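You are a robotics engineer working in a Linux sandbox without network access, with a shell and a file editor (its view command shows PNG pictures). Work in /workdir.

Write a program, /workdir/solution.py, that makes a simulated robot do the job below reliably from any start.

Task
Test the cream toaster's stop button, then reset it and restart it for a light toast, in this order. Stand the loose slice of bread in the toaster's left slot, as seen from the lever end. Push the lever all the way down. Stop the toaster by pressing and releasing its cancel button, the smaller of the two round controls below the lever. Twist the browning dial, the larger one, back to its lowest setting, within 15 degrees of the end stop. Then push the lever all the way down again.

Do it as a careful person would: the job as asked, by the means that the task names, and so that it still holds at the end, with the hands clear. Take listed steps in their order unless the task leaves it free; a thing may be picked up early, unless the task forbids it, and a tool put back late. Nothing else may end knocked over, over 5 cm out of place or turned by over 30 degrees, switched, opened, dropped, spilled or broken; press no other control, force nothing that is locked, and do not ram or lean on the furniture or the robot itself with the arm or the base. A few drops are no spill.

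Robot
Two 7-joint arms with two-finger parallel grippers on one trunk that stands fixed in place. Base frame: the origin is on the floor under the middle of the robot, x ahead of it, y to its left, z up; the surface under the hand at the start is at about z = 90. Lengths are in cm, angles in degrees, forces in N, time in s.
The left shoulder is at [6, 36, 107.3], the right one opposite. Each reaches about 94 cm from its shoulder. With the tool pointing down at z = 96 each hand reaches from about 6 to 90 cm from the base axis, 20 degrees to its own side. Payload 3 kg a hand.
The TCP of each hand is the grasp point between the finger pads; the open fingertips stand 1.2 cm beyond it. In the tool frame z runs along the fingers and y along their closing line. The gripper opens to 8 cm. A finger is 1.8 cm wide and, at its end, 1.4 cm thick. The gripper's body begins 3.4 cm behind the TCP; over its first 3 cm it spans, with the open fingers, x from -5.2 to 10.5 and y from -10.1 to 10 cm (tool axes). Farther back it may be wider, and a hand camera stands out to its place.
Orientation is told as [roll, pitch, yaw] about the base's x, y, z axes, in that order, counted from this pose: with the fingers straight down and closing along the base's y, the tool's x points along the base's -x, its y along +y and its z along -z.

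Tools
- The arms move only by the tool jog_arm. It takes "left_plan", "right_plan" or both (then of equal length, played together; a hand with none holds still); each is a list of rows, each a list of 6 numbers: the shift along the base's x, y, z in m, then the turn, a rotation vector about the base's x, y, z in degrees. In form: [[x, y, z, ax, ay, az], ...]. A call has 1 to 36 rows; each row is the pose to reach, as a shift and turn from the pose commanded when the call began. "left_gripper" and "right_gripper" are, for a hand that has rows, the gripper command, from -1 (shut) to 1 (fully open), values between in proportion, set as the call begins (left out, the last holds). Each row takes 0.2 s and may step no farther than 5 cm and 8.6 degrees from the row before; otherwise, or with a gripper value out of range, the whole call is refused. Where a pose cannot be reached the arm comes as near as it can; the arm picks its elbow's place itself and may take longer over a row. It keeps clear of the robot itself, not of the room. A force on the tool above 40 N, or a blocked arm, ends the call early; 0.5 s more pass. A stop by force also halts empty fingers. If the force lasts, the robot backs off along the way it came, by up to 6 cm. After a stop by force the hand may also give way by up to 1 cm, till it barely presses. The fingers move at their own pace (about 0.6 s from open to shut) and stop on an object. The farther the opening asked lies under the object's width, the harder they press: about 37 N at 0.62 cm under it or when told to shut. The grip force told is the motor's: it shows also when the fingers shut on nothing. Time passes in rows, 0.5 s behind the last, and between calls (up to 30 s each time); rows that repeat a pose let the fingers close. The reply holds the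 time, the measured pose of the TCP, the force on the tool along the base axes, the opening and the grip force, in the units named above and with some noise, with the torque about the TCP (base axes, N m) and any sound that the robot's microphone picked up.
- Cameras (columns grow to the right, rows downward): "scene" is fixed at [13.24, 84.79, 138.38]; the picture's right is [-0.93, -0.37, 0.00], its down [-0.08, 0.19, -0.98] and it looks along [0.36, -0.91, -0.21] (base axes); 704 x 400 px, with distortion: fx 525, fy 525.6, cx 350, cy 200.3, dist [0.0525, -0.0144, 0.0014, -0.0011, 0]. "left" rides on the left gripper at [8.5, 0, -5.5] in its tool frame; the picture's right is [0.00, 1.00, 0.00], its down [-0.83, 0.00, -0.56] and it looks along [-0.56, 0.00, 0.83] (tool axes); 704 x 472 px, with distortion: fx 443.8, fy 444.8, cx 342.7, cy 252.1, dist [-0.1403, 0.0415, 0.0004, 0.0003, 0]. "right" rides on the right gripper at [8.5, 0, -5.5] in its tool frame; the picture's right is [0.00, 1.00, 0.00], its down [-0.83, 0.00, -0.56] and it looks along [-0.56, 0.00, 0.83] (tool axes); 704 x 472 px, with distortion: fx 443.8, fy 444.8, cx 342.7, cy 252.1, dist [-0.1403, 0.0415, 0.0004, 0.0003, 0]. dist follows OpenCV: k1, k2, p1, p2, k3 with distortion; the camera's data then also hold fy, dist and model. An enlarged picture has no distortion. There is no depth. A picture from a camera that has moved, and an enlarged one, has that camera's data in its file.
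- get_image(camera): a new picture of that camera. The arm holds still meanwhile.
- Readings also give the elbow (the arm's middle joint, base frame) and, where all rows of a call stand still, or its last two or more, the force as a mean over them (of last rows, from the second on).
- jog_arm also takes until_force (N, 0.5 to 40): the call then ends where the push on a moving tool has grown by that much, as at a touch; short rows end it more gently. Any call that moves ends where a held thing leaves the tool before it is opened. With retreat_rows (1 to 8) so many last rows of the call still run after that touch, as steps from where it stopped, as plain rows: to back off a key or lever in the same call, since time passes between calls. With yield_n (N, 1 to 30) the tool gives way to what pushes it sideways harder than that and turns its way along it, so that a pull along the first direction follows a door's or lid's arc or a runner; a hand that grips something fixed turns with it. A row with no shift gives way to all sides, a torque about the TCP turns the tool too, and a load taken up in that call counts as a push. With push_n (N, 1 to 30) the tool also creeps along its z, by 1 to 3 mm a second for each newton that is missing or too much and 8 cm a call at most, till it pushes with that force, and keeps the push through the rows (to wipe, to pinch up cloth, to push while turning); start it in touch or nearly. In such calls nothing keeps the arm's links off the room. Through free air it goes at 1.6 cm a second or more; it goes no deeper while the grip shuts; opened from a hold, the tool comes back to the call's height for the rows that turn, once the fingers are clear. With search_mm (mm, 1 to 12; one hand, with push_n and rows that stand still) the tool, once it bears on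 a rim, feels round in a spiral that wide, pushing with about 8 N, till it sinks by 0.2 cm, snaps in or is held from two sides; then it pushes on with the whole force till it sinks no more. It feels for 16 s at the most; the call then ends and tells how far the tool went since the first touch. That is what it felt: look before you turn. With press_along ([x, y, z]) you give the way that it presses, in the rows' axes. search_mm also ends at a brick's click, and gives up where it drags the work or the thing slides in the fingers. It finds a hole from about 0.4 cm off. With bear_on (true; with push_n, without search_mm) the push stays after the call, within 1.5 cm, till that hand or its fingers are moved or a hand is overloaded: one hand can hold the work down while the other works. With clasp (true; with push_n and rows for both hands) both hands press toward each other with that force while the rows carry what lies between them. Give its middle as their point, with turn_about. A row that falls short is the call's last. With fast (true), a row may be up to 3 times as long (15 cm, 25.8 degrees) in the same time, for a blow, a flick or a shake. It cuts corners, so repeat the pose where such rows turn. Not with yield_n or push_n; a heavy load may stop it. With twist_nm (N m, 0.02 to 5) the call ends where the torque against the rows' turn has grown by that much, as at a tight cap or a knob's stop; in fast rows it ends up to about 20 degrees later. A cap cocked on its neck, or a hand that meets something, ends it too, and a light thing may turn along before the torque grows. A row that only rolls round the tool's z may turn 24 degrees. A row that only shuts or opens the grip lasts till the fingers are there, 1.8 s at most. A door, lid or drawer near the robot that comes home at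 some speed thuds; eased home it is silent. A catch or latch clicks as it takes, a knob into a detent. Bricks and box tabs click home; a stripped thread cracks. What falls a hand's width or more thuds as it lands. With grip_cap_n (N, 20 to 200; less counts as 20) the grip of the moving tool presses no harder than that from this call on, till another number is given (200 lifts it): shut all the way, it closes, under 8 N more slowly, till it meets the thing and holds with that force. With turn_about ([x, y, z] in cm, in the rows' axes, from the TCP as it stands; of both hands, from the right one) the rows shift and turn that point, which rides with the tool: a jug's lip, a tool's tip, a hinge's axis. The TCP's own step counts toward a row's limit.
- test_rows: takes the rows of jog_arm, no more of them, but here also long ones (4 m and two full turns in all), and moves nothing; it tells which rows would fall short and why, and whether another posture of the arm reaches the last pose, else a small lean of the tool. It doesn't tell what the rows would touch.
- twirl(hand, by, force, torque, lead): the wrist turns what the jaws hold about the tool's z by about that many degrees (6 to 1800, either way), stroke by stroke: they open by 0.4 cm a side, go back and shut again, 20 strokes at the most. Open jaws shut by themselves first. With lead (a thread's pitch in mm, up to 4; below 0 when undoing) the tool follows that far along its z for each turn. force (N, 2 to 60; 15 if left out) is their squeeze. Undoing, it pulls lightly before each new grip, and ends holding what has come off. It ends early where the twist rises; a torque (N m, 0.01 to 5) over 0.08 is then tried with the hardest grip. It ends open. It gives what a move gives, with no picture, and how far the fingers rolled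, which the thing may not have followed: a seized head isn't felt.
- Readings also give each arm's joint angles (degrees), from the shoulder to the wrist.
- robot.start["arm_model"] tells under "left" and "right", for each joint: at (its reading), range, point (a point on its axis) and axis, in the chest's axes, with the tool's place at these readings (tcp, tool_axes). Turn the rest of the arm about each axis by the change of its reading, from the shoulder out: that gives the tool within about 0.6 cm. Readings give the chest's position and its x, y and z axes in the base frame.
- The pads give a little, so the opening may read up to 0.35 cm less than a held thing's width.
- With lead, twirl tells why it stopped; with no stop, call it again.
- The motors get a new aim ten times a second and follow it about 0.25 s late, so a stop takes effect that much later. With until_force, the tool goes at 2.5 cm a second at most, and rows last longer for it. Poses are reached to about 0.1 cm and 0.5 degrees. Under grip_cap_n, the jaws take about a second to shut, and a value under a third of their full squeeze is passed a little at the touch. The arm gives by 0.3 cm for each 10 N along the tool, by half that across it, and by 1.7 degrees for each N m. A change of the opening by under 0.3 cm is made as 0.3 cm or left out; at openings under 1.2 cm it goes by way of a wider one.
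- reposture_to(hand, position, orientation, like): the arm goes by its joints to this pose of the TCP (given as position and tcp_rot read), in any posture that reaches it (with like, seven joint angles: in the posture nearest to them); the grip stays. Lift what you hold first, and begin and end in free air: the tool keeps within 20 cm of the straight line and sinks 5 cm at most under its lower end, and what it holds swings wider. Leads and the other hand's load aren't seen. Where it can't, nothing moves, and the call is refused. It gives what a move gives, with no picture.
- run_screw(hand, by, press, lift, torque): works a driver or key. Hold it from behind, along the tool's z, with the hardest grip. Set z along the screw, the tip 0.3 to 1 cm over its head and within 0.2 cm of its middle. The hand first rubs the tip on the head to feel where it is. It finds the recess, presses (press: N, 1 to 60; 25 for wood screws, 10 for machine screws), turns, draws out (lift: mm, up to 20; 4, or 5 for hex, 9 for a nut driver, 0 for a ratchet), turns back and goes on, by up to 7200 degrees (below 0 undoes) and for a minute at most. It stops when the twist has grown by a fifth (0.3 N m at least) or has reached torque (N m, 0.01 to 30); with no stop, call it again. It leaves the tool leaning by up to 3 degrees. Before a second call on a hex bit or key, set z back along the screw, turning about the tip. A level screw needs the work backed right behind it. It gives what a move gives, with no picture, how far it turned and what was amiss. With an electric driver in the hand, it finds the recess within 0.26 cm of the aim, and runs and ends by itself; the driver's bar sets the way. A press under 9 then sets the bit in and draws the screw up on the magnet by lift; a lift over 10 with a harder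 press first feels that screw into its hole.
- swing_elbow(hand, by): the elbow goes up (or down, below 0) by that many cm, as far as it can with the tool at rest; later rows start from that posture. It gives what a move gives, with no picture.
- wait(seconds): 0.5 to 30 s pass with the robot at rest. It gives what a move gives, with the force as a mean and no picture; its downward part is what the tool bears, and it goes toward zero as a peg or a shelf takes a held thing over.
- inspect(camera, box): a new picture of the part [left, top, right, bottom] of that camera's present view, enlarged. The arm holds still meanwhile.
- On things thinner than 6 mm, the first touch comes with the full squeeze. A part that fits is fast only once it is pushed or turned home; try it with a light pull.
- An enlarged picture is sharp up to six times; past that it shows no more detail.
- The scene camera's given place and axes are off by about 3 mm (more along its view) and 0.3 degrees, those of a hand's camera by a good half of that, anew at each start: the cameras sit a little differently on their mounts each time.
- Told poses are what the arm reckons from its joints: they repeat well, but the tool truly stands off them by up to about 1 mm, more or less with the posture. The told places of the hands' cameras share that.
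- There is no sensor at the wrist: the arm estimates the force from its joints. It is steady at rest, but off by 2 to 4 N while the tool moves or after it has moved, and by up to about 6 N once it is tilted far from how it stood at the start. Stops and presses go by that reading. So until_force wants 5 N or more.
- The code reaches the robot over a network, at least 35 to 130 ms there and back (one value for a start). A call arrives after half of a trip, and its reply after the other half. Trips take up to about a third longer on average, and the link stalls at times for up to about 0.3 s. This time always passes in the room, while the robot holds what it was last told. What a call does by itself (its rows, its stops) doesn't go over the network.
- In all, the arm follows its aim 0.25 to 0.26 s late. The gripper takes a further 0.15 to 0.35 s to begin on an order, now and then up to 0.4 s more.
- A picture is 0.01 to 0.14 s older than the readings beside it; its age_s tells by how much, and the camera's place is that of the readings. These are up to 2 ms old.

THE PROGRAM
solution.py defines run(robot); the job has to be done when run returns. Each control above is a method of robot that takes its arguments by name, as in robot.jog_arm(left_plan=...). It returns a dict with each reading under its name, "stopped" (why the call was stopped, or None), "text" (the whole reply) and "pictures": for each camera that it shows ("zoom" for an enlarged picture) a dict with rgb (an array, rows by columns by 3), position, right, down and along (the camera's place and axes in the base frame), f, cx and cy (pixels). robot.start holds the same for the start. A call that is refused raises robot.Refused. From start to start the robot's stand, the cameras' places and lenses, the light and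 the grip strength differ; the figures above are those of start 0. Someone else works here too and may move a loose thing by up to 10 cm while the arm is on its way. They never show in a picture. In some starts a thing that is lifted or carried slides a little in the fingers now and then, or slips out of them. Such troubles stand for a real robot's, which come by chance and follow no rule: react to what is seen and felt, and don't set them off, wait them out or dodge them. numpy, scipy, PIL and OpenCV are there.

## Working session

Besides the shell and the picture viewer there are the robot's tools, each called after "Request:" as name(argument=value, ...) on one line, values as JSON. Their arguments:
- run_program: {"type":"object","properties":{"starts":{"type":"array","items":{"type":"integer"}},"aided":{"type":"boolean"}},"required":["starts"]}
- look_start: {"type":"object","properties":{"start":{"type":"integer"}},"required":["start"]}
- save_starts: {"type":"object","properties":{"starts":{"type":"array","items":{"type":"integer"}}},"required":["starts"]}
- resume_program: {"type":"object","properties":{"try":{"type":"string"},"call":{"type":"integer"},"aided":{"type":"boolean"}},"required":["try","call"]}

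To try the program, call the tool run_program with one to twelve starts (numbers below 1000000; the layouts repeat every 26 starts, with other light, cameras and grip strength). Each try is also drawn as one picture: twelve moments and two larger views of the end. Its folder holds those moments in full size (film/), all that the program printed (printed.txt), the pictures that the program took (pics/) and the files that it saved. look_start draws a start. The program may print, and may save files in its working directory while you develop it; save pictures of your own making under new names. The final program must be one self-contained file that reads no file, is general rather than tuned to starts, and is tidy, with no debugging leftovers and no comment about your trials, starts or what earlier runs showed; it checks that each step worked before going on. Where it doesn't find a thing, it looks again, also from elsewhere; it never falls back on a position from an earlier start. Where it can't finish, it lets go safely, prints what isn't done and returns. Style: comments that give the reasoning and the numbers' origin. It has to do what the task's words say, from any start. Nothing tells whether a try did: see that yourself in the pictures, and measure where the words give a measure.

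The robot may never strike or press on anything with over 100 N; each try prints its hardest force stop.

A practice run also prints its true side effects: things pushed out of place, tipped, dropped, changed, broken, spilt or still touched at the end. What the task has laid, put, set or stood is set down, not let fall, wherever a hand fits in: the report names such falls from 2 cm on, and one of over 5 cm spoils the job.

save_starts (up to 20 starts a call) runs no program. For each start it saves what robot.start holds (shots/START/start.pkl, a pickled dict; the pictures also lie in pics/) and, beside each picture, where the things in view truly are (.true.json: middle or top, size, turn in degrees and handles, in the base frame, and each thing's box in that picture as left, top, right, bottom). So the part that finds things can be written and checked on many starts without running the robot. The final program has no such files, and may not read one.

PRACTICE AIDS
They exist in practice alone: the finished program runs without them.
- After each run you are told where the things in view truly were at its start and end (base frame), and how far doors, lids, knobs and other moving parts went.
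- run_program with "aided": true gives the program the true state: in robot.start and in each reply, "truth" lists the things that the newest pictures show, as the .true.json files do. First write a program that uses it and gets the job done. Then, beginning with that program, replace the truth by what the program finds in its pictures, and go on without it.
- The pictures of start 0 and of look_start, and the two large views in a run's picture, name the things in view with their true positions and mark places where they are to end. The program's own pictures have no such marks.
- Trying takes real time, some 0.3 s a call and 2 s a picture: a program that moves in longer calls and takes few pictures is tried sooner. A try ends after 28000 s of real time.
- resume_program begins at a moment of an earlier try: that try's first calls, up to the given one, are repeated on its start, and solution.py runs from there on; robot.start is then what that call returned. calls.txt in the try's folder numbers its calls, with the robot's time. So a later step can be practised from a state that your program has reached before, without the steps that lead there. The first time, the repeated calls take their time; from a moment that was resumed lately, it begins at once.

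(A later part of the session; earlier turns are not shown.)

Request:
run_program(starts=[112,113,114,115,116,117,118,119,120,121,122,123])

```text
start 112: the program ran to its end; ended at 144 s after 78 calls; force stops 0; side effects: none; picture: runs/026_start112/film.png
truly, at the start (base frame, cm): slice of bread middle [57.9, -35.0, 91.7]; toaster lever middle [83.1, -10.0, 102.6], slid to -0.0 (shut 0.0, open 7.6); toaster cancel button middle [72.5, -7.0, 93.8], slid to -0.0 (shut 0.0, open 0.2); toaster browning dial middle [72.2, -13.0, 93.8], turned to 100.0 degrees (shut 0.0, open 250.0); pie plate middle [58.0, -35.0, 91.2], turned -90.0 degrees; kernel cup middle [56.4, 15.2, 93.0], turned -120.0 degrees
truly, at the end (base frame, cm): slice of bread middle [83.8, -7.5, 99.4]; toaster lever middle [83.1, -10.0, 95.1], slid to 7.54 (shut 0.0, open 7.6); toaster cancel button middle [72.5, -7.0, 93.8], slid to -0.0 (shut 0.0, open 0.2); toaster browning dial middle [72.2, -13.1, 93.8], turned to 0.0 degrees (shut 0.0, open 250.0); toaster middle [86.2, -10.0, 99.5], turned -90.0 degrees; pie plate middle [58.0, -35.0, 91.2], turned -90.0 degrees; kernel cup middle [56.4, 15.2, 93.0], turned -120.0 degrees; popper hood middle [89.6, 40.0, 117.5], turned to -0.0 degrees (shut 0.0, open 105.0); pan cupboard drawer middle [64.4, -15.2, 74.7], slid to 0.0 (shut 0.0, open 37.4)
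truly, parts that move: toaster lever slides from 0 (shut) to 76 (open) mm: -0 at the start, -0 to 75.5 on the way, 75.4 at the end; toaster cancel button slides from 0 (shut) to 2 (open) mm: -0 at the start, -0 to 1.8 on the way, -0 at the end; toaster browning dial turns from 0 (shut) to 250 (open) degrees: 100 at the start, -0 to 100 on the way, 0 at the end; popper hood turns from 0 (shut) to 105 (open) degrees: -0 at the start, -0 to -0 on the way, -0 at the end; pan cupboard drawer slides from 0 (shut) to 374 (open) mm: 0 at the start, 0 to 0 on the way, 0 at the end; popper switch slides from 0 (shut) to 2 (open) mm: -0 at the start, -0 to -0 on the way, -0 at the end
Done.

start 113: the program ran to its end; ended at 145 s after 79 calls; force stops 0; side effects: none; picture: runs/026_start113/film.png
truly, at the start (base frame, cm): slice of bread middle [52.9, -40.1, 91.7]; toaster lever middle [78.1, -15.0, 102.6], slid to -0.0 (shut 0.0, open 7.6); toaster cancel button middle [67.5, -12.0, 93.8], slid to -0.0 (shut 0.0, open 0.2); toaster browning dial middle [67.1, -18.0, 93.8], turned to 100.0 degrees (shut 0.0, open 250.0); kernel cup middle [51.4, 10.2, 93.0], turned -120.0 degrees; pie plate middle [53.0, -40.0, 91.2], turned -90.0 degrees
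truly, at the end (base frame, cm): slice of bread middle [78.9, -12.6, 99.4]; toaster lever middle [78.1, -15.0, 95.1], slid to 7.55 (shut 0.0, open 7.6); toaster cancel button middle [67.5, -12.1, 93.8], slid to -0.0 (shut 0.0, open 0.2); toaster browning dial middle [67.1, -18.1, 93.8], turned to 0.0 degrees (shut 0.0, open 250.0); toaster middle [81.2, -15.0, 99.5], turned -90.0 degrees; pie plate middle [53.0, -40.0, 91.2], turned -90.0 degrees; kernel cup middle [51.4, 10.2, 93.0], turned -120.0 degrees; popper hood middle [84.6, 35.0, 117.5], turned to -0.0 degrees (shut 0.0, open 105.0); pan cupboard drawer middle [59.4, -20.2, 74.7], slid to 0.0 (shut 0.0, open 37.4)
truly, parts that move: toaster lever slides from 0 (shut) to 76 (open) mm: -0 at the start, -0 to 75.5 on the way, 75.5 at the end; toaster cancel button slides from 0 (shut) to 2 (open) mm: -0 at the start, -0 to 1.5 on the way, -0 at the end; toaster browning dial turns from 0 (shut) to 250 (open) degrees: 100 at the start, -0 to 100.1 on the way, 0 at the end; popper hood turns from 0 (shut) to 105 (open) degrees: -0 at the start, -0 to -0 on the way, -0 at the end; pan cupboard drawer slides from 0 (shut) to 374 (open) mm: 0 at the start, 0 to 0 on the way, 0 at the end
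Done.

start 114: the program ran to its end; ended at 137 s after 78 calls; force stops 0; side effects: none; picture: runs/026_start114/film.png
truly, at the start (base frame, cm): slice of bread middle [57.9, -30.1, 91.7]; toaster lever middle [83.1, -5.0, 102.6], slid to -0.0 (shut 0.0, open 7.6); toaster cancel button middle [72.5, -2.0, 93.8], slid to -0.0 (shut 0.0, open 0.2); toaster browning dial middle [72.2, -8.0, 93.8], turned to 100.0 degrees (shut 0.0, open 250.0); kernel cup middle [56.4, 20.2, 93.0], turned -120.0 degrees; pie plate middle [58.0, -30.0, 91.2], turned -90.0 degrees
truly, at the end (base frame, cm): slice of bread middle [84.0, -1.9, 99.3]; toaster lever middle [83.1, -5.0, 95.1], slid to 7.54 (shut 0.0, open 7.6); toaster cancel button middle [72.5, -2.0, 93.8], slid to -0.0 (shut 0.0, open 0.2); toaster browning dial middle [72.2, -8.0, 93.8], turned to 0.0 degrees (shut 0.0, open 250.0); toaster middle [86.2, -5.0, 99.5], turned -90.0 degrees; pie plate middle [58.0, -30.0, 91.2], turned -90.0 degrees; pan cupboard drawer middle [64.4, -10.2, 74.7], slid to 0.0 (shut 0.0, open 37.4)
truly, parts that move: toaster lever slides from 0 (shut) to 76 (open) mm: -0 at the start, -0 to 75.5 on the way, 75.4 at the end; toaster cancel button slides from 0 (shut) to 2 (open) mm: -0 at the start, -0 to 1.9 on the way, -0 at the end; toaster browning dial turns from 0 (shut) to 250 (open) degrees: 100 at the start, -0 to 100 on the way, 0 at the end; popper hood turns from 0 (shut) to 105 (open) degrees: -0 at the start, -0 to -0 on the way, -0 at the end; pan cupboard drawer slides from 0 (shut) to 374 (open) mm: 0 at the start, 0 to 0 on the way, 0 at the end
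Done.

start 115: the program ran to its end; ended at 141 s after 78 calls; force stops 0; side effects: none; picture: runs/026_start115/film.png
truly, at the start (base frame, cm): slice of bread middle [57.9, -35.0, 91.7]; toaster lever middle [83.1, -10.0, 102.6], slid to -0.0 (shut 0.0, open 7.6); toaster cancel button middle [72.5, -7.0, 93.8], slid to -0.0 (shut 0.0, open 0.2); toaster browning dial middle [72.2, -13.0, 93.8], turned to 100.0 degrees (shut 0.0, open 250.0); pie plate middle [58.0, -35.0, 91.2], turned -90.0 degrees; kernel cup middle [56.4, 15.2, 93.0], turned -120.0 degrees
truly, at the end (base frame, cm): slice of bread middle [83.7, -6.9, 99.4]; toaster lever middle [83.1, -10.0, 95.1], slid to 7.54 (shut 0.0, open 7.6); toaster cancel button middle [72.5, -7.0, 93.8], slid to -0.0 (shut 0.0, open 0.2); toaster browning dial middle [72.2, -13.0, 93.8], turned to 0.0 degrees (shut 0.0, open 250.0); toaster middle [86.2, -10.0, 99.5], turned -90.0 degrees; pie plate middle [58.0, -35.0, 91.2], turned -90.0 degrees; kernel cup middle [56.4, 15.2, 93.0], turned -120.0 degrees; popper hood middle [89.6, 40.0, 117.5], turned to -0.0 degrees (shut 0.0, open 105.0)
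truly, parts that move: toaster lever slides from 0 (shut) to 76 (open) mm: -0 at the start, -0 to 75.5 on the way, 75.4 at the end; toaster cancel button slides from 0 (shut) to 2 (open) mm: -0 at the start, -0 to 1.8 on the way, -0 at the end; toaster browning dial turns from 0 (shut) to 250 (open) degrees: 100 at the start, -0 to 100 on the way, 0 at the end; popper hood turns from 0 (shut) to 105 (open) degrees: -0 at the start, -0 to -0 on the way, -0 at the end; pan cupboard drawer slides from 0 (shut) to 374 (open) mm: 0 at the start, 0 to 0 on the way, 0 at the end
Done.

start 116: the program ran to its end; ended at 143 s after 78 calls; force stops 0; side effects: none; picture: runs/026_start116/film.png
truly, at the start (base frame, cm): slice of bread middle [57.9, -30.1, 91.7]; toaster lever middle [83.1, -5.0, 102.6], slid to -0.0 (shut 0.0, open 7.6); toaster cancel button middle [72.5, -2.0, 93.8], slid to -0.0 (shut 0.0, open 0.2); toaster browning dial middle [72.2, -8.0, 93.8], turned to 100.0 degrees (shut 0.0, open 250.0); kernel cup middle [56.4, 20.2, 93.0], turned -120.0 degrees; pie plate middle [58.0, -30.0, 91.2], turned -90.0 degrees; popcorn bowl middle [68.0, 45.0, 95.0], turned -90.0 degrees
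truly, at the end (base frame, cm): slice of bread middle [83.8, -1.8, 99.4]; toaster lever middle [83.1, -5.0, 95.1], slid to 7.54 (shut 0.0, open 7.6); toaster cancel button middle [72.5, -2.0, 93.8], slid to -0.0 (shut 0.0, open 0.2); toaster browning dial middle [72.2, -8.0, 93.8], turned to 0.0 degrees (shut 0.0, open 250.0); toaster middle [86.2, -5.0, 99.5], turned -90.0 degrees; pie plate middle [58.0, -30.0, 91.2], turned -90.0 degrees; popper hood middle [89.6, 45.0, 117.5], turned to -0.0 degrees (shut 0.0, open 105.0)
truly, parts that move: toaster lever slides from 0 (shut) to 76 (open) mm: -0 at the start, -0 to 75.5 on the way, 75.4 at the end; toaster cancel button slides from 0 (shut) to 2 (open) mm: -0 at the start, -0 to 1.2 on the way, -0 at the end; toaster browning dial turns from 0 (shut) to 250 (open) degrees: 100 at the start, 0 to 100 on the way, 0 at the end; popper hood turns from 0 (shut) to 105 (open) degrees: -0 at the start, -0 to -0 on the way, -0 at the end
Done.

start 117: the program ran to its end; ended at 137 s after 78 calls; force stops 0; side effects: none; picture: runs/026_start117/film.png
truly, at the start (base frame, cm): slice of bread middle [57.9, -35.0, 91.7]; toaster lever middle [83.1, -10.0, 102.6], slid to -0.0 (shut 0.0, open 7.6); toaster cancel button middle [72.5, -7.0, 93.8], slid to -0.0 (shut 0.0, open 0.2); toaster browning dial middle [72.2, -13.0, 93.8], turned to 100.0 degrees (shut 0.0, open 250.0); pie plate middle [58.0, -35.0, 91.2], turned -90.0 degrees; kernel cup middle [56.4, 15.2, 93.0], turned -120.0 degrees
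truly, at the end (base frame, cm): slice of bread middle [83.7, -6.8, 99.3]; toaster lever middle [83.1, -9.9, 95.1], slid to 7.54 (shut 0.0, open 7.6); toaster cancel button middle [72.6, -6.9, 93.8], slid to -0.0 (shut 0.0, open 0.2); toaster browning dial middle [72.2, -12.9, 93.8], turned to 0.0 degrees (shut 0.0, open 250.0); toaster middle [86.2, -9.9, 99.5], turned -90.0 degrees; pie plate middle [58.0, -35.0, 91.2], turned -90.0 degrees; kernel cup middle [56.4, 15.2, 93.0], turned -120.0 degrees; popper hood middle [89.6, 40.0, 117.5], turned to -0.0 degrees (shut 0.0, open 105.0); pan cupboard drawer middle [64.4, -15.2, 74.7], slid to 0.0 (shut 0.0, open 37.4)
truly, parts that move: toaster lever slides from 0 (shut) to 76 (open) mm: -0 at the start, -0 to 75.5 on the way, 75.4 at the end; toaster cancel button slides from 0 (shut) to 2 (open) mm: -0 at the start, -0 to 1.9 on the way, -0 at the end; toaster browning dial turns from 0 (shut) to 250 (open) degrees: 100 at the start, -0 to 100 on the way, 0 at the end; popper hood turns from 0 (shut) to 105 (open) degrees: -0 at the start, -0 to -0 on the way, -0 at the end; pan cupboard drawer slides from 0 (shut) to 374 (open) mm: 0 at the start, 0 to 0 on the way, 0 at the end; popper switch slides from 0 (shut) to 2 (open) mm: -0 at the start, -0 to -0 on the way, -0 at the end
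Done.

start 118: the program ran to its end; ended at 138 s after 79 calls; force stops 0; side effects: none; picture: runs/026_start118/film.png
truly, at the start (base frame, cm): slice of bread middle [57.9, -30.1, 91.7]; toaster lever middle [83.1, -5.0, 102.6], slid to -0.0 (shut 0.0, open 7.6); toaster cancel button middle [72.5, -2.0, 93.8], slid to -0.0 (shut 0.0, open 0.2); toaster browning dial middle [72.2, -8.0, 93.8], turned to 100.0 degrees (shut 0.0, open 250.0); kernel cup middle [56.4, 20.2, 93.0], turned -120.0 degrees
truly, at the end (base frame, cm): slice of bread middle [83.6, -2.5, 99.3]; toaster lever middle [83.1, -5.0, 95.1], slid to 7.54 (shut 0.0, open 7.6); toaster cancel button middle [72.5, -2.1, 93.8], slid to -0.0 (shut 0.0, open 0.2); toaster browning dial middle [72.2, -8.1, 93.8], turned to 0.0 degrees (shut 0.0, open 250.0); toaster middle [86.2, -5.0, 99.5], turned -90.0 degrees; pie plate middle [58.0, -30.0, 91.2], turned -90.0 degrees; kernel cup middle [56.4, 20.2, 93.0], turned -120.0 degrees; popper hood middle [89.6, 45.0, 117.5], turned to -0.0 degrees (shut 0.0, open 105.0); pan cupboard drawer middle [64.4, -10.2, 74.7], slid to 0.0 (shut 0.0, open 37.4)
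truly, parts that move: toaster lever slides from 0 (shut) to 76 (open) mm: -0 at the start, -0 to 75.5 on the way, 75.4 at the end; toaster cancel button slides from 0 (shut) to 2 (open) mm: -0 at the start, -0 to 2 on the way, -0 at the end; toaster browning dial turns from 0 (shut) to 250 (open) degrees: 100 at the start, -0 to 100 on the way, 0 at the end; popper hood turns from 0 (shut) to 105 (open) degrees: -0 at the start, -0 to -0 on the way, -0 at the end; pan cupboard drawer slides from 0 (shut) to 374 (open) mm: 0 at the start, 0 to 0 on the way, 0 at the end; popper switch slides from 0 (shut) to 2 (open) mm: -0 at the start, -0 to -0 on the way, -0 at the end
Done.

start 119: the program ran to its end; ended at 140 s after 78 calls; force stops 0; side effects: none; picture: runs/026_start119/film.png
truly, at the start (base frame, cm): slice of bread middle [57.9, -35.1, 91.7]; toaster lever middle [83.1, -10.0, 102.6], slid to -0.0 (shut 0.0, open 7.6); toaster cancel button middle [72.5, -7.0, 93.8], slid to -0.0 (shut 0.0, open 0.2); toaster browning dial middle [72.2, -13.0, 93.8], turned to 100.0 degrees (shut 0.0, open 250.0); pie plate middle [58.0, -35.0, 91.2], turned -90.0 degrees; kernel cup middle [56.4, 15.2, 93.0], turned -120.0 degrees
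truly, at the end (base frame, cm): slice of bread middle [83.7, -7.4, 99.3]; toaster lever middle [83.1, -10.0, 95.1], slid to 7.54 (shut 0.0, open 7.6); toaster cancel button middle [72.5, -6.9, 93.8], slid to -0.0 (shut 0.0, open 0.2); toaster browning dial middle [72.2, -12.9, 93.8], turned to 0.0 degrees (shut 0.0, open 250.0); toaster middle [86.2, -10.0, 99.5], turned -90.0 degrees; pie plate middle [58.0, -35.0, 91.2], turned -90.0 degrees; popper hood middle [89.6, 40.0, 117.5], turned to -0.0 degrees (shut 0.0, open 105.0)
truly, parts that move: toaster lever slides from 0 (shut) to 76 (open) mm: -0 at the start, -0 to 75.5 on the way, 75.4 at the end; toaster cancel button slides from 0 (shut) to 2 (open) mm: -0 at the start, -0 to 1.5 on the way, -0 at the end; toaster browning dial turns from 0 (shut) to 250 (open) degrees: 100 at the start, -0 to 100 on the way, 0 at the end; popper hood turns from 0 (shut) to 105 (open) degrees: -0 at the start, -0 to -0 on the way, -0 at the end
Done.

start 120: the program ran to its end; ended at 136 s after 78 calls; force stops 0; side effects: none; picture: runs/026_start120/film.png
truly, at the start (base frame, cm): slice of bread middle [57.9, -30.0, 91.7]; toaster lever middle [83.1, -5.0, 102.6], slid to -0.0 (shut 0.0, open 7.6); toaster cancel button middle [72.5, -2.0, 93.8], slid to -0.0 (shut 0.0, open 0.2); toaster browning dial middle [72.2, -8.0, 93.8], turned to 100.0 degrees (shut 0.0, open 250.0); kernel cup middle [56.4, 20.2, 93.0], turned -120.0 degrees; pie plate middle [58.0, -30.0, 91.2], turned -90.0 degrees
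truly, at the end (base frame, cm): slice of bread middle [83.8, -1.8, 99.4]; toaster lever middle [83.1, -5.0, 95.1], slid to 7.54 (shut 0.0, open 7.6); toaster cancel button middle [72.5, -2.0, 93.8], slid to -0.0 (shut 0.0, open 0.2); toaster browning dial middle [72.2, -8.0, 93.8], turned to 0.0 degrees (shut 0.0, open 250.0); toaster middle [86.2, -5.0, 99.5], turned -90.0 degrees; pie plate middle [58.0, -30.0, 91.2], turned -90.0 degrees
truly, parts that move: toaster lever slides from 0 (shut) to 76 (open) mm: -0 at the start, -0 to 75.5 on the way, 75.4 at the end; toaster cancel button slides from 0 (shut) to 2 (open) mm: -0 at the start, -0 to 1.2 on the way, -0 at the end; toaster browning dial turns from 0 (shut) to 250 (open) degrees: 100 at the start, -0 to 100 on the way, 0 at the end; popper hood turns from 0 (shut) to 105 (open) degrees: -0 at the start, -0 to -0 on the way, -0 at the end; pan cupboard drawer slides from 0 (shut) to 374 (open) mm: 0 at the start, 0 to 0 on the way, 0 at the end
Done.

start 121: the program ran to its end; ended at 144 s after 78 calls; force stops 0; side effects: none; picture: runs/026_start121/film.png
truly, at the start (base frame, cm): slice of bread middle [57.9, -35.1, 91.7]; toaster lever middle [83.1, -10.0, 102.6], slid to -0.0 (shut 0.0, open 7.6); toaster cancel button middle [72.5, -7.0, 93.8], slid to -0.0 (shut 0.0, open 0.2); toaster browning dial middle [72.2, -13.0, 93.8], turned to 100.0 degrees (shut 0.0, open 250.0); kernel cup middle [56.4, 15.2, 93.0], turned -120.0 degrees; popper hood middle [89.6, 40.0, 117.5], turned to -0.0 degrees (shut 0.0, open 105.0); pie plate middle [58.0, -35.0, 91.2], turned -90.0 degrees; popcorn bowl middle [68.0, 40.0, 95.0], turned -90.0 degrees
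truly, at the end (base frame, cm): slice of bread middle [83.8, -7.2, 99.5]; toaster lever middle [83.1, -10.0, 95.1], slid to 7.54 (shut 0.0, open 7.6); toaster cancel button middle [72.5, -6.9, 93.8], slid to -0.0 (shut 0.0, open 0.2); toaster browning dial middle [72.2, -12.9, 93.8], turned to 0.0 degrees (shut 0.0, open 250.0); toaster middle [86.2, -10.0, 99.5], turned -90.0 degrees; pie plate middle [58.0, -35.0, 91.2], turned -90.0 degrees; pan cupboard drawer middle [64.4, -15.2, 74.7], slid to 0.0 (shut 0.0, open 37.4)
truly, parts that move: toaster lever slides from 0 (shut) to 76 (open) mm: -0 at the start, -0 to 75.5 on the way, 75.4 at the end; toaster cancel button slides from 0 (shut) to 2 (open) mm: -0 at the start, -0 to 1.8 on the way, -0 at the end; toaster browning dial turns from 0 (shut) to 250 (open) degrees: 100 at the start, 0 to 100 on the way, 0 at the end; popper hood turns from 0 (shut) to 105 (open) degrees: -0 at the start, -0 to -0 on the way, -0 at the end; pan cupboard drawer slides from 0 (shut) to 374 (open) mm: 0 at the start, 0 to 0 on the way, 0 at the end
Done.

start 122: the program ran to its end; ended at 139 s after 78 calls; force stops 0; side effects: none; picture: runs/026_start122/film.png
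truly, at the start (base frame, cm): slice of bread middle [57.9, -30.1, 91.7]; toaster lever middle [83.1, -5.0, 102.6], slid to -0.0 (shut 0.0, open 7.6); toaster cancel button middle [72.5, -2.0, 93.8], slid to -0.0 (shut 0.0, open 0.2); toaster browning dial middle [72.2, -8.0, 93.8], turned to 100.0 degrees (shut 0.0, open 250.0); kernel cup middle [56.4, 20.2, 93.0], turned -120.0 degrees; pie plate middle [58.0, -30.0, 91.2], turned -90.0 degrees
truly, at the end (base frame, cm): slice of bread middle [83.8, -1.9, 99.3]; toaster lever middle [83.1, -5.0, 95.1], slid to 7.54 (shut 0.0, open 7.6); toaster cancel button middle [72.5, -2.0, 93.8], slid to -0.0 (shut 0.0, open 0.2); toaster browning dial middle [72.2, -8.0, 93.8], turned to 0.0 degrees (shut 0.0, open 250.0); toaster middle [86.2, -5.0, 99.5], turned -90.0 degrees; pie plate middle [58.0, -30.0, 91.2], turned -90.0 degrees; kernel cup middle [56.4, 20.2, 93.0], turned -120.0 degrees; pan cupboard drawer middle [64.4, -10.2, 74.7], slid to 0.0 (shut 0.0, open 37.4)
truly, parts that move: toaster lever slides from 0 (shut) to 76 (open) mm: -0 at the start, -0 to 75.5 on the way, 75.4 at the end; toaster cancel button slides from 0 (shut) to 2 (open) mm: -0 at the start, -0 to 1.7 on the way, -0 at the end; toaster browning dial turns from 0 (shut) to 250 (open) degrees: 100 at the start, -0 to 100 on the way, 0 at the end; popper hood turns from 0 (shut) to 105 (open) degrees: -0 at the start, -0 to -0 on the way, -0 at the end; pan cupboard drawer slides from 0 (shut) to 374 (open) mm: 0 at the start, 0 to 0 on the way, 0 at the end; popper switch slides from 0 (shut) to 2 (open) mm: -0 at the start, -0 to -0 on the way, -0 at the end
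Done.

start 123: the program ran to its end; ended at 208 s after 106 calls; force stops 0; side effects: none; picture: runs/026_start123/film.png
truly, at the start (base frame, cm): slice of bread middle [57.9, -35.0, 91.7]; toaster lever middle [83.1, -10.0, 102.6], slid to -0.0 (shut 0.0, open 7.6); toaster cancel button middle [72.5, -7.0, 93.8], slid to -0.0 (shut 0.0, open 0.2); toaster browning dial middle [72.2, -13.0, 93.8], turned to 100.0 degrees (shut 0.0, open 250.0); pie plate middle [58.0, -35.0, 91.2], turned -90.0 degrees; kernel cup middle [56.4, 15.2, 93.0], turned -120.0 degrees
truly, at the end (base frame, cm): slice of bread middle [83.7, -7.7, 99.4]; toaster lever middle [83.1, -10.0, 95.1], slid to 7.54 (shut 0.0, open 7.6); toaster cancel button middle [72.5, -7.1, 93.8], slid to -0.0 (shut 0.0, open 0.2); toaster browning dial middle [72.2, -13.1, 93.8], turned to 0.2 degrees (shut 0.0, open 250.0); toaster middle [86.2, -10.0, 99.5], turned -90.0 degrees; pie plate middle [58.0, -35.0, 91.2], turned -90.0 degrees; pan cupboard drawer middle [64.4, -15.2, 74.7], slid to 0.0 (shut 0.0, open 37.4)
truly, parts that move: toaster lever slides from 0 (shut) to 76 (open) mm: -0 at the start, -0 to 75.5 on the way, 75.4 at the end; toaster cancel button slides from 0 (shut) to 2 (open) mm: -0 at the start, -0 to 1.1 on the way, -0 at the end; toaster browning dial turns from 0 (shut) to 250 (open) degrees: 100 at the start, 0.2 to 100 on the way, 0.2 at the end; popper hood turns from 0 (shut) to 105 (open) degrees: -0 at the start, -0 to -0 on the way, -0 at the end; pan cupboard drawer slides from 0 (shut) to 374 (open) mm: 0 at the start, 0 to 0 on the way, 0 at the end
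Done.
```

```bash
cd /workdir/dev; cd ../runs; ls 026_start123/pics/*.png | sed 's#.*/##' | tr '\n' ' '; echo; ls 026_start113/pics/*.png | sed 's#.*/##' | tr '\n' ' '; echo; diff <(awk '{print $4}' 026_start112/calls.txt) <(awk '{print $4}' 026_start113/calls.txt); diff <(awk '{print $4}' 026_start112/calls.txt) <(awk '{print $4}' 026_start118/calls.txt)
```

```text
000_left.png 000_right.png 000_scene.png 002_left.png 005_right.png 008_right.png 015_right.png 017_right.png 027_zoom.png 030_zoom.png 038_right.png 039_left.png 042_right.png 045_right.png 051_right.png 054_right.png 064_zoom.png 067_zoom.png 068_left.png 070_left.png 076_right.png 077_left.png 080_right.png 081_left.png 088_right.png 089_left.png 095_right.png 096_left.png 098_right.png 120_right.png 122_right.png 123_left.png 130_right.png 131_left.png 
000_left.png 000_right.png 000_scene.png 002_left.png 005_right.png 008_right.png 014_right.png 017_right.png 027_zoom.png 030_zoom.png 032_left.png 035_left.png 041_right.png 042_left.png 045_right.png 046_left.png 054_right.png 055_left.png 061_right.png 062_left.png 065_right.png 088_right.png 090_right.png 091_left.png 098_right.png 099_left.png 
23a24
> jog_arm
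20a21
> jog_arm
```

View /workdir/runs/026_start123/film.png

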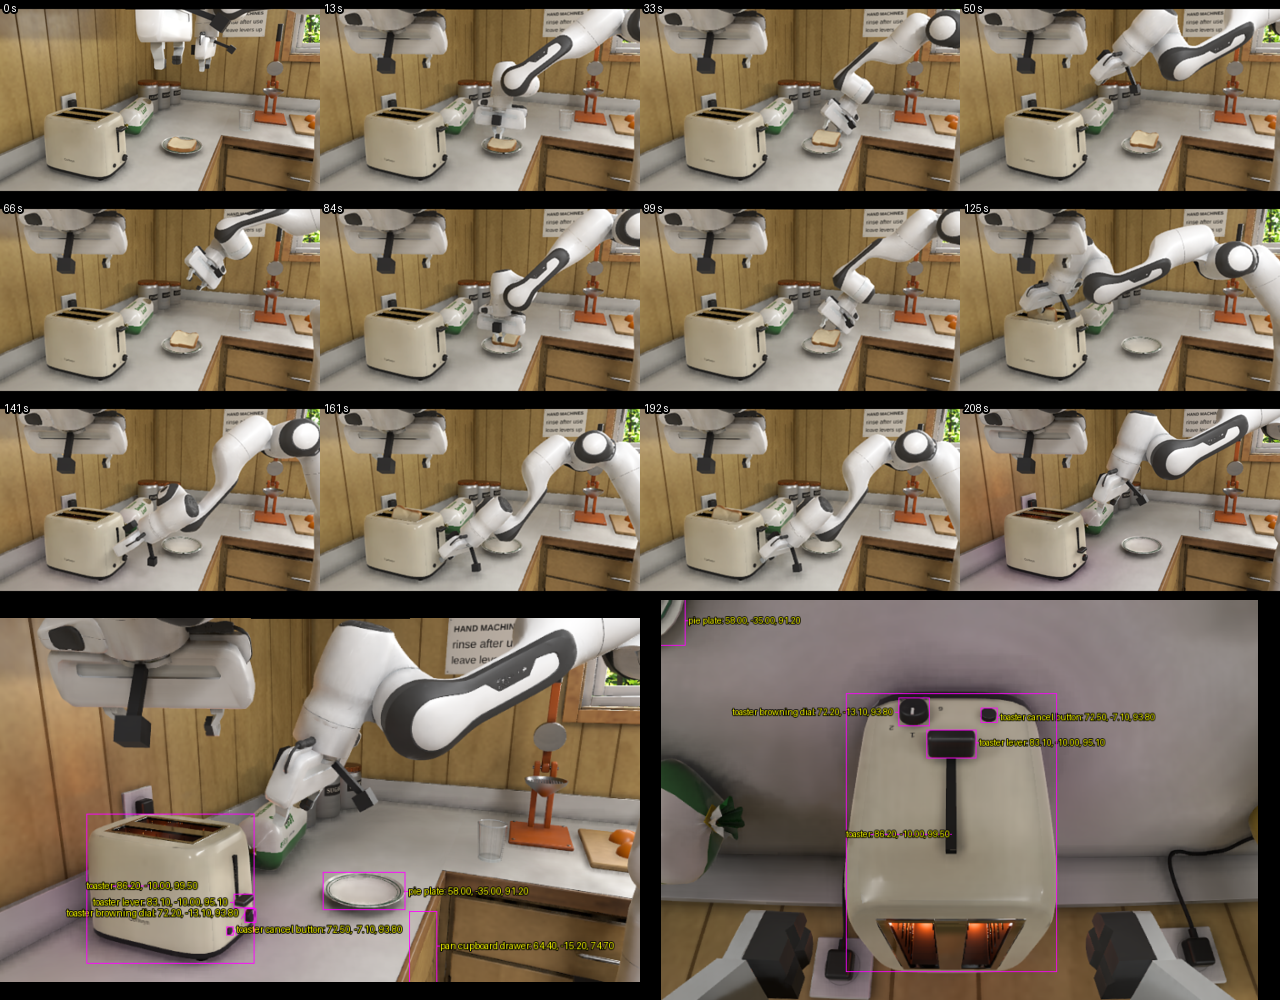

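View /workdir/runs/026_start113/film.png

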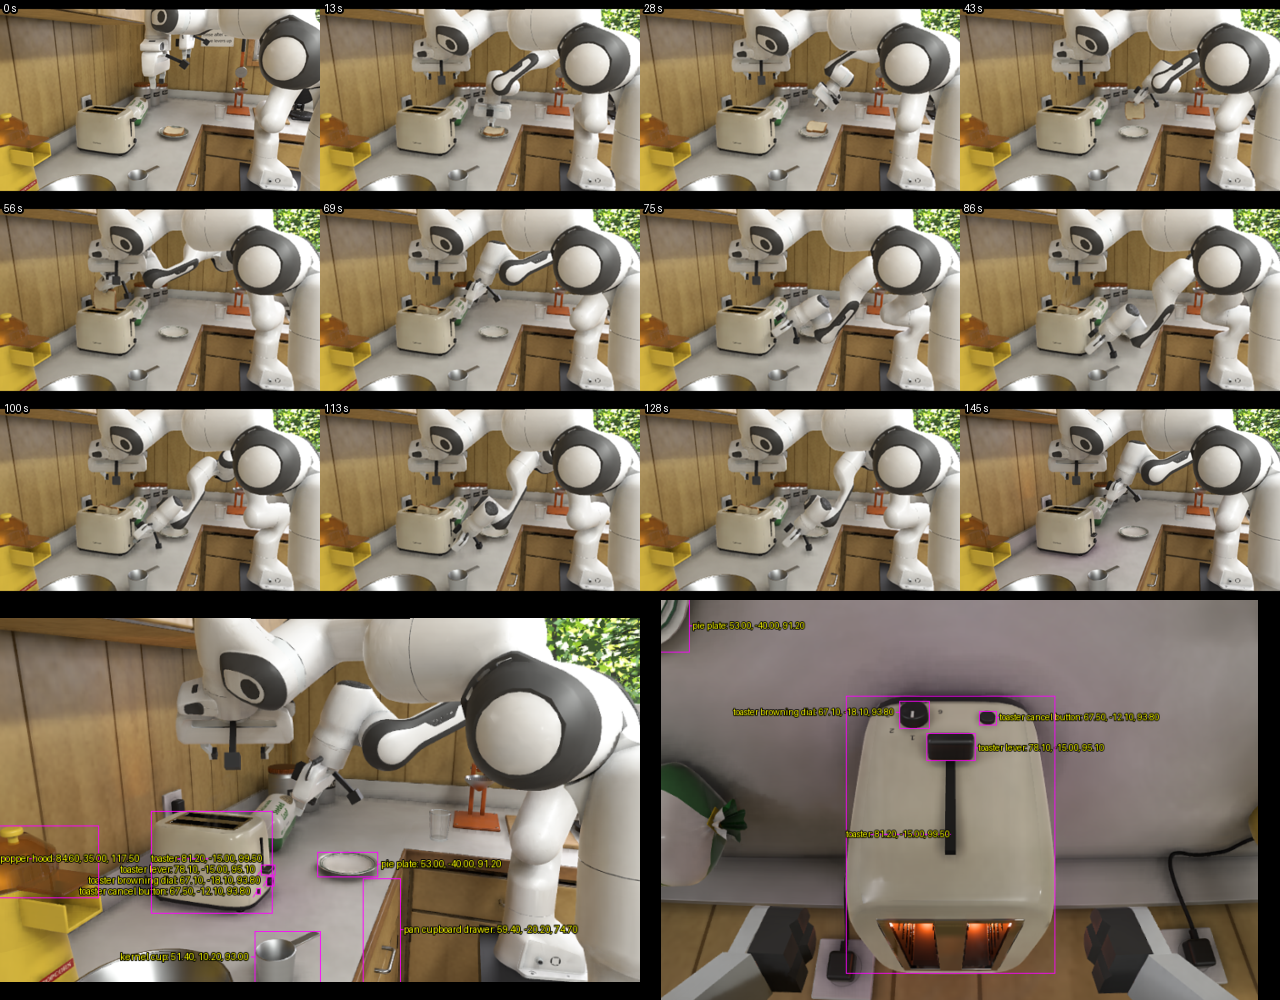

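```bash
cd /workdir && md5sum solution.py dev/final_a.py && python3 -m py_compile solution.py && wc -l solution.py && grep -nE "open\(|imread|imwrite|pickle|truth|np\.load|np\.save" solution.py; ls -d tries/* 2>/dev/null | tail -15; ls
```

```text
2de51df9d687f99f90fa6725e9116298  solution.py
2de51df9d687f99f90fa6725e9116298  dev/final_a.py
919 solution.py
__pycache__
dev
pics
runs
shots
solution.py
start0
```

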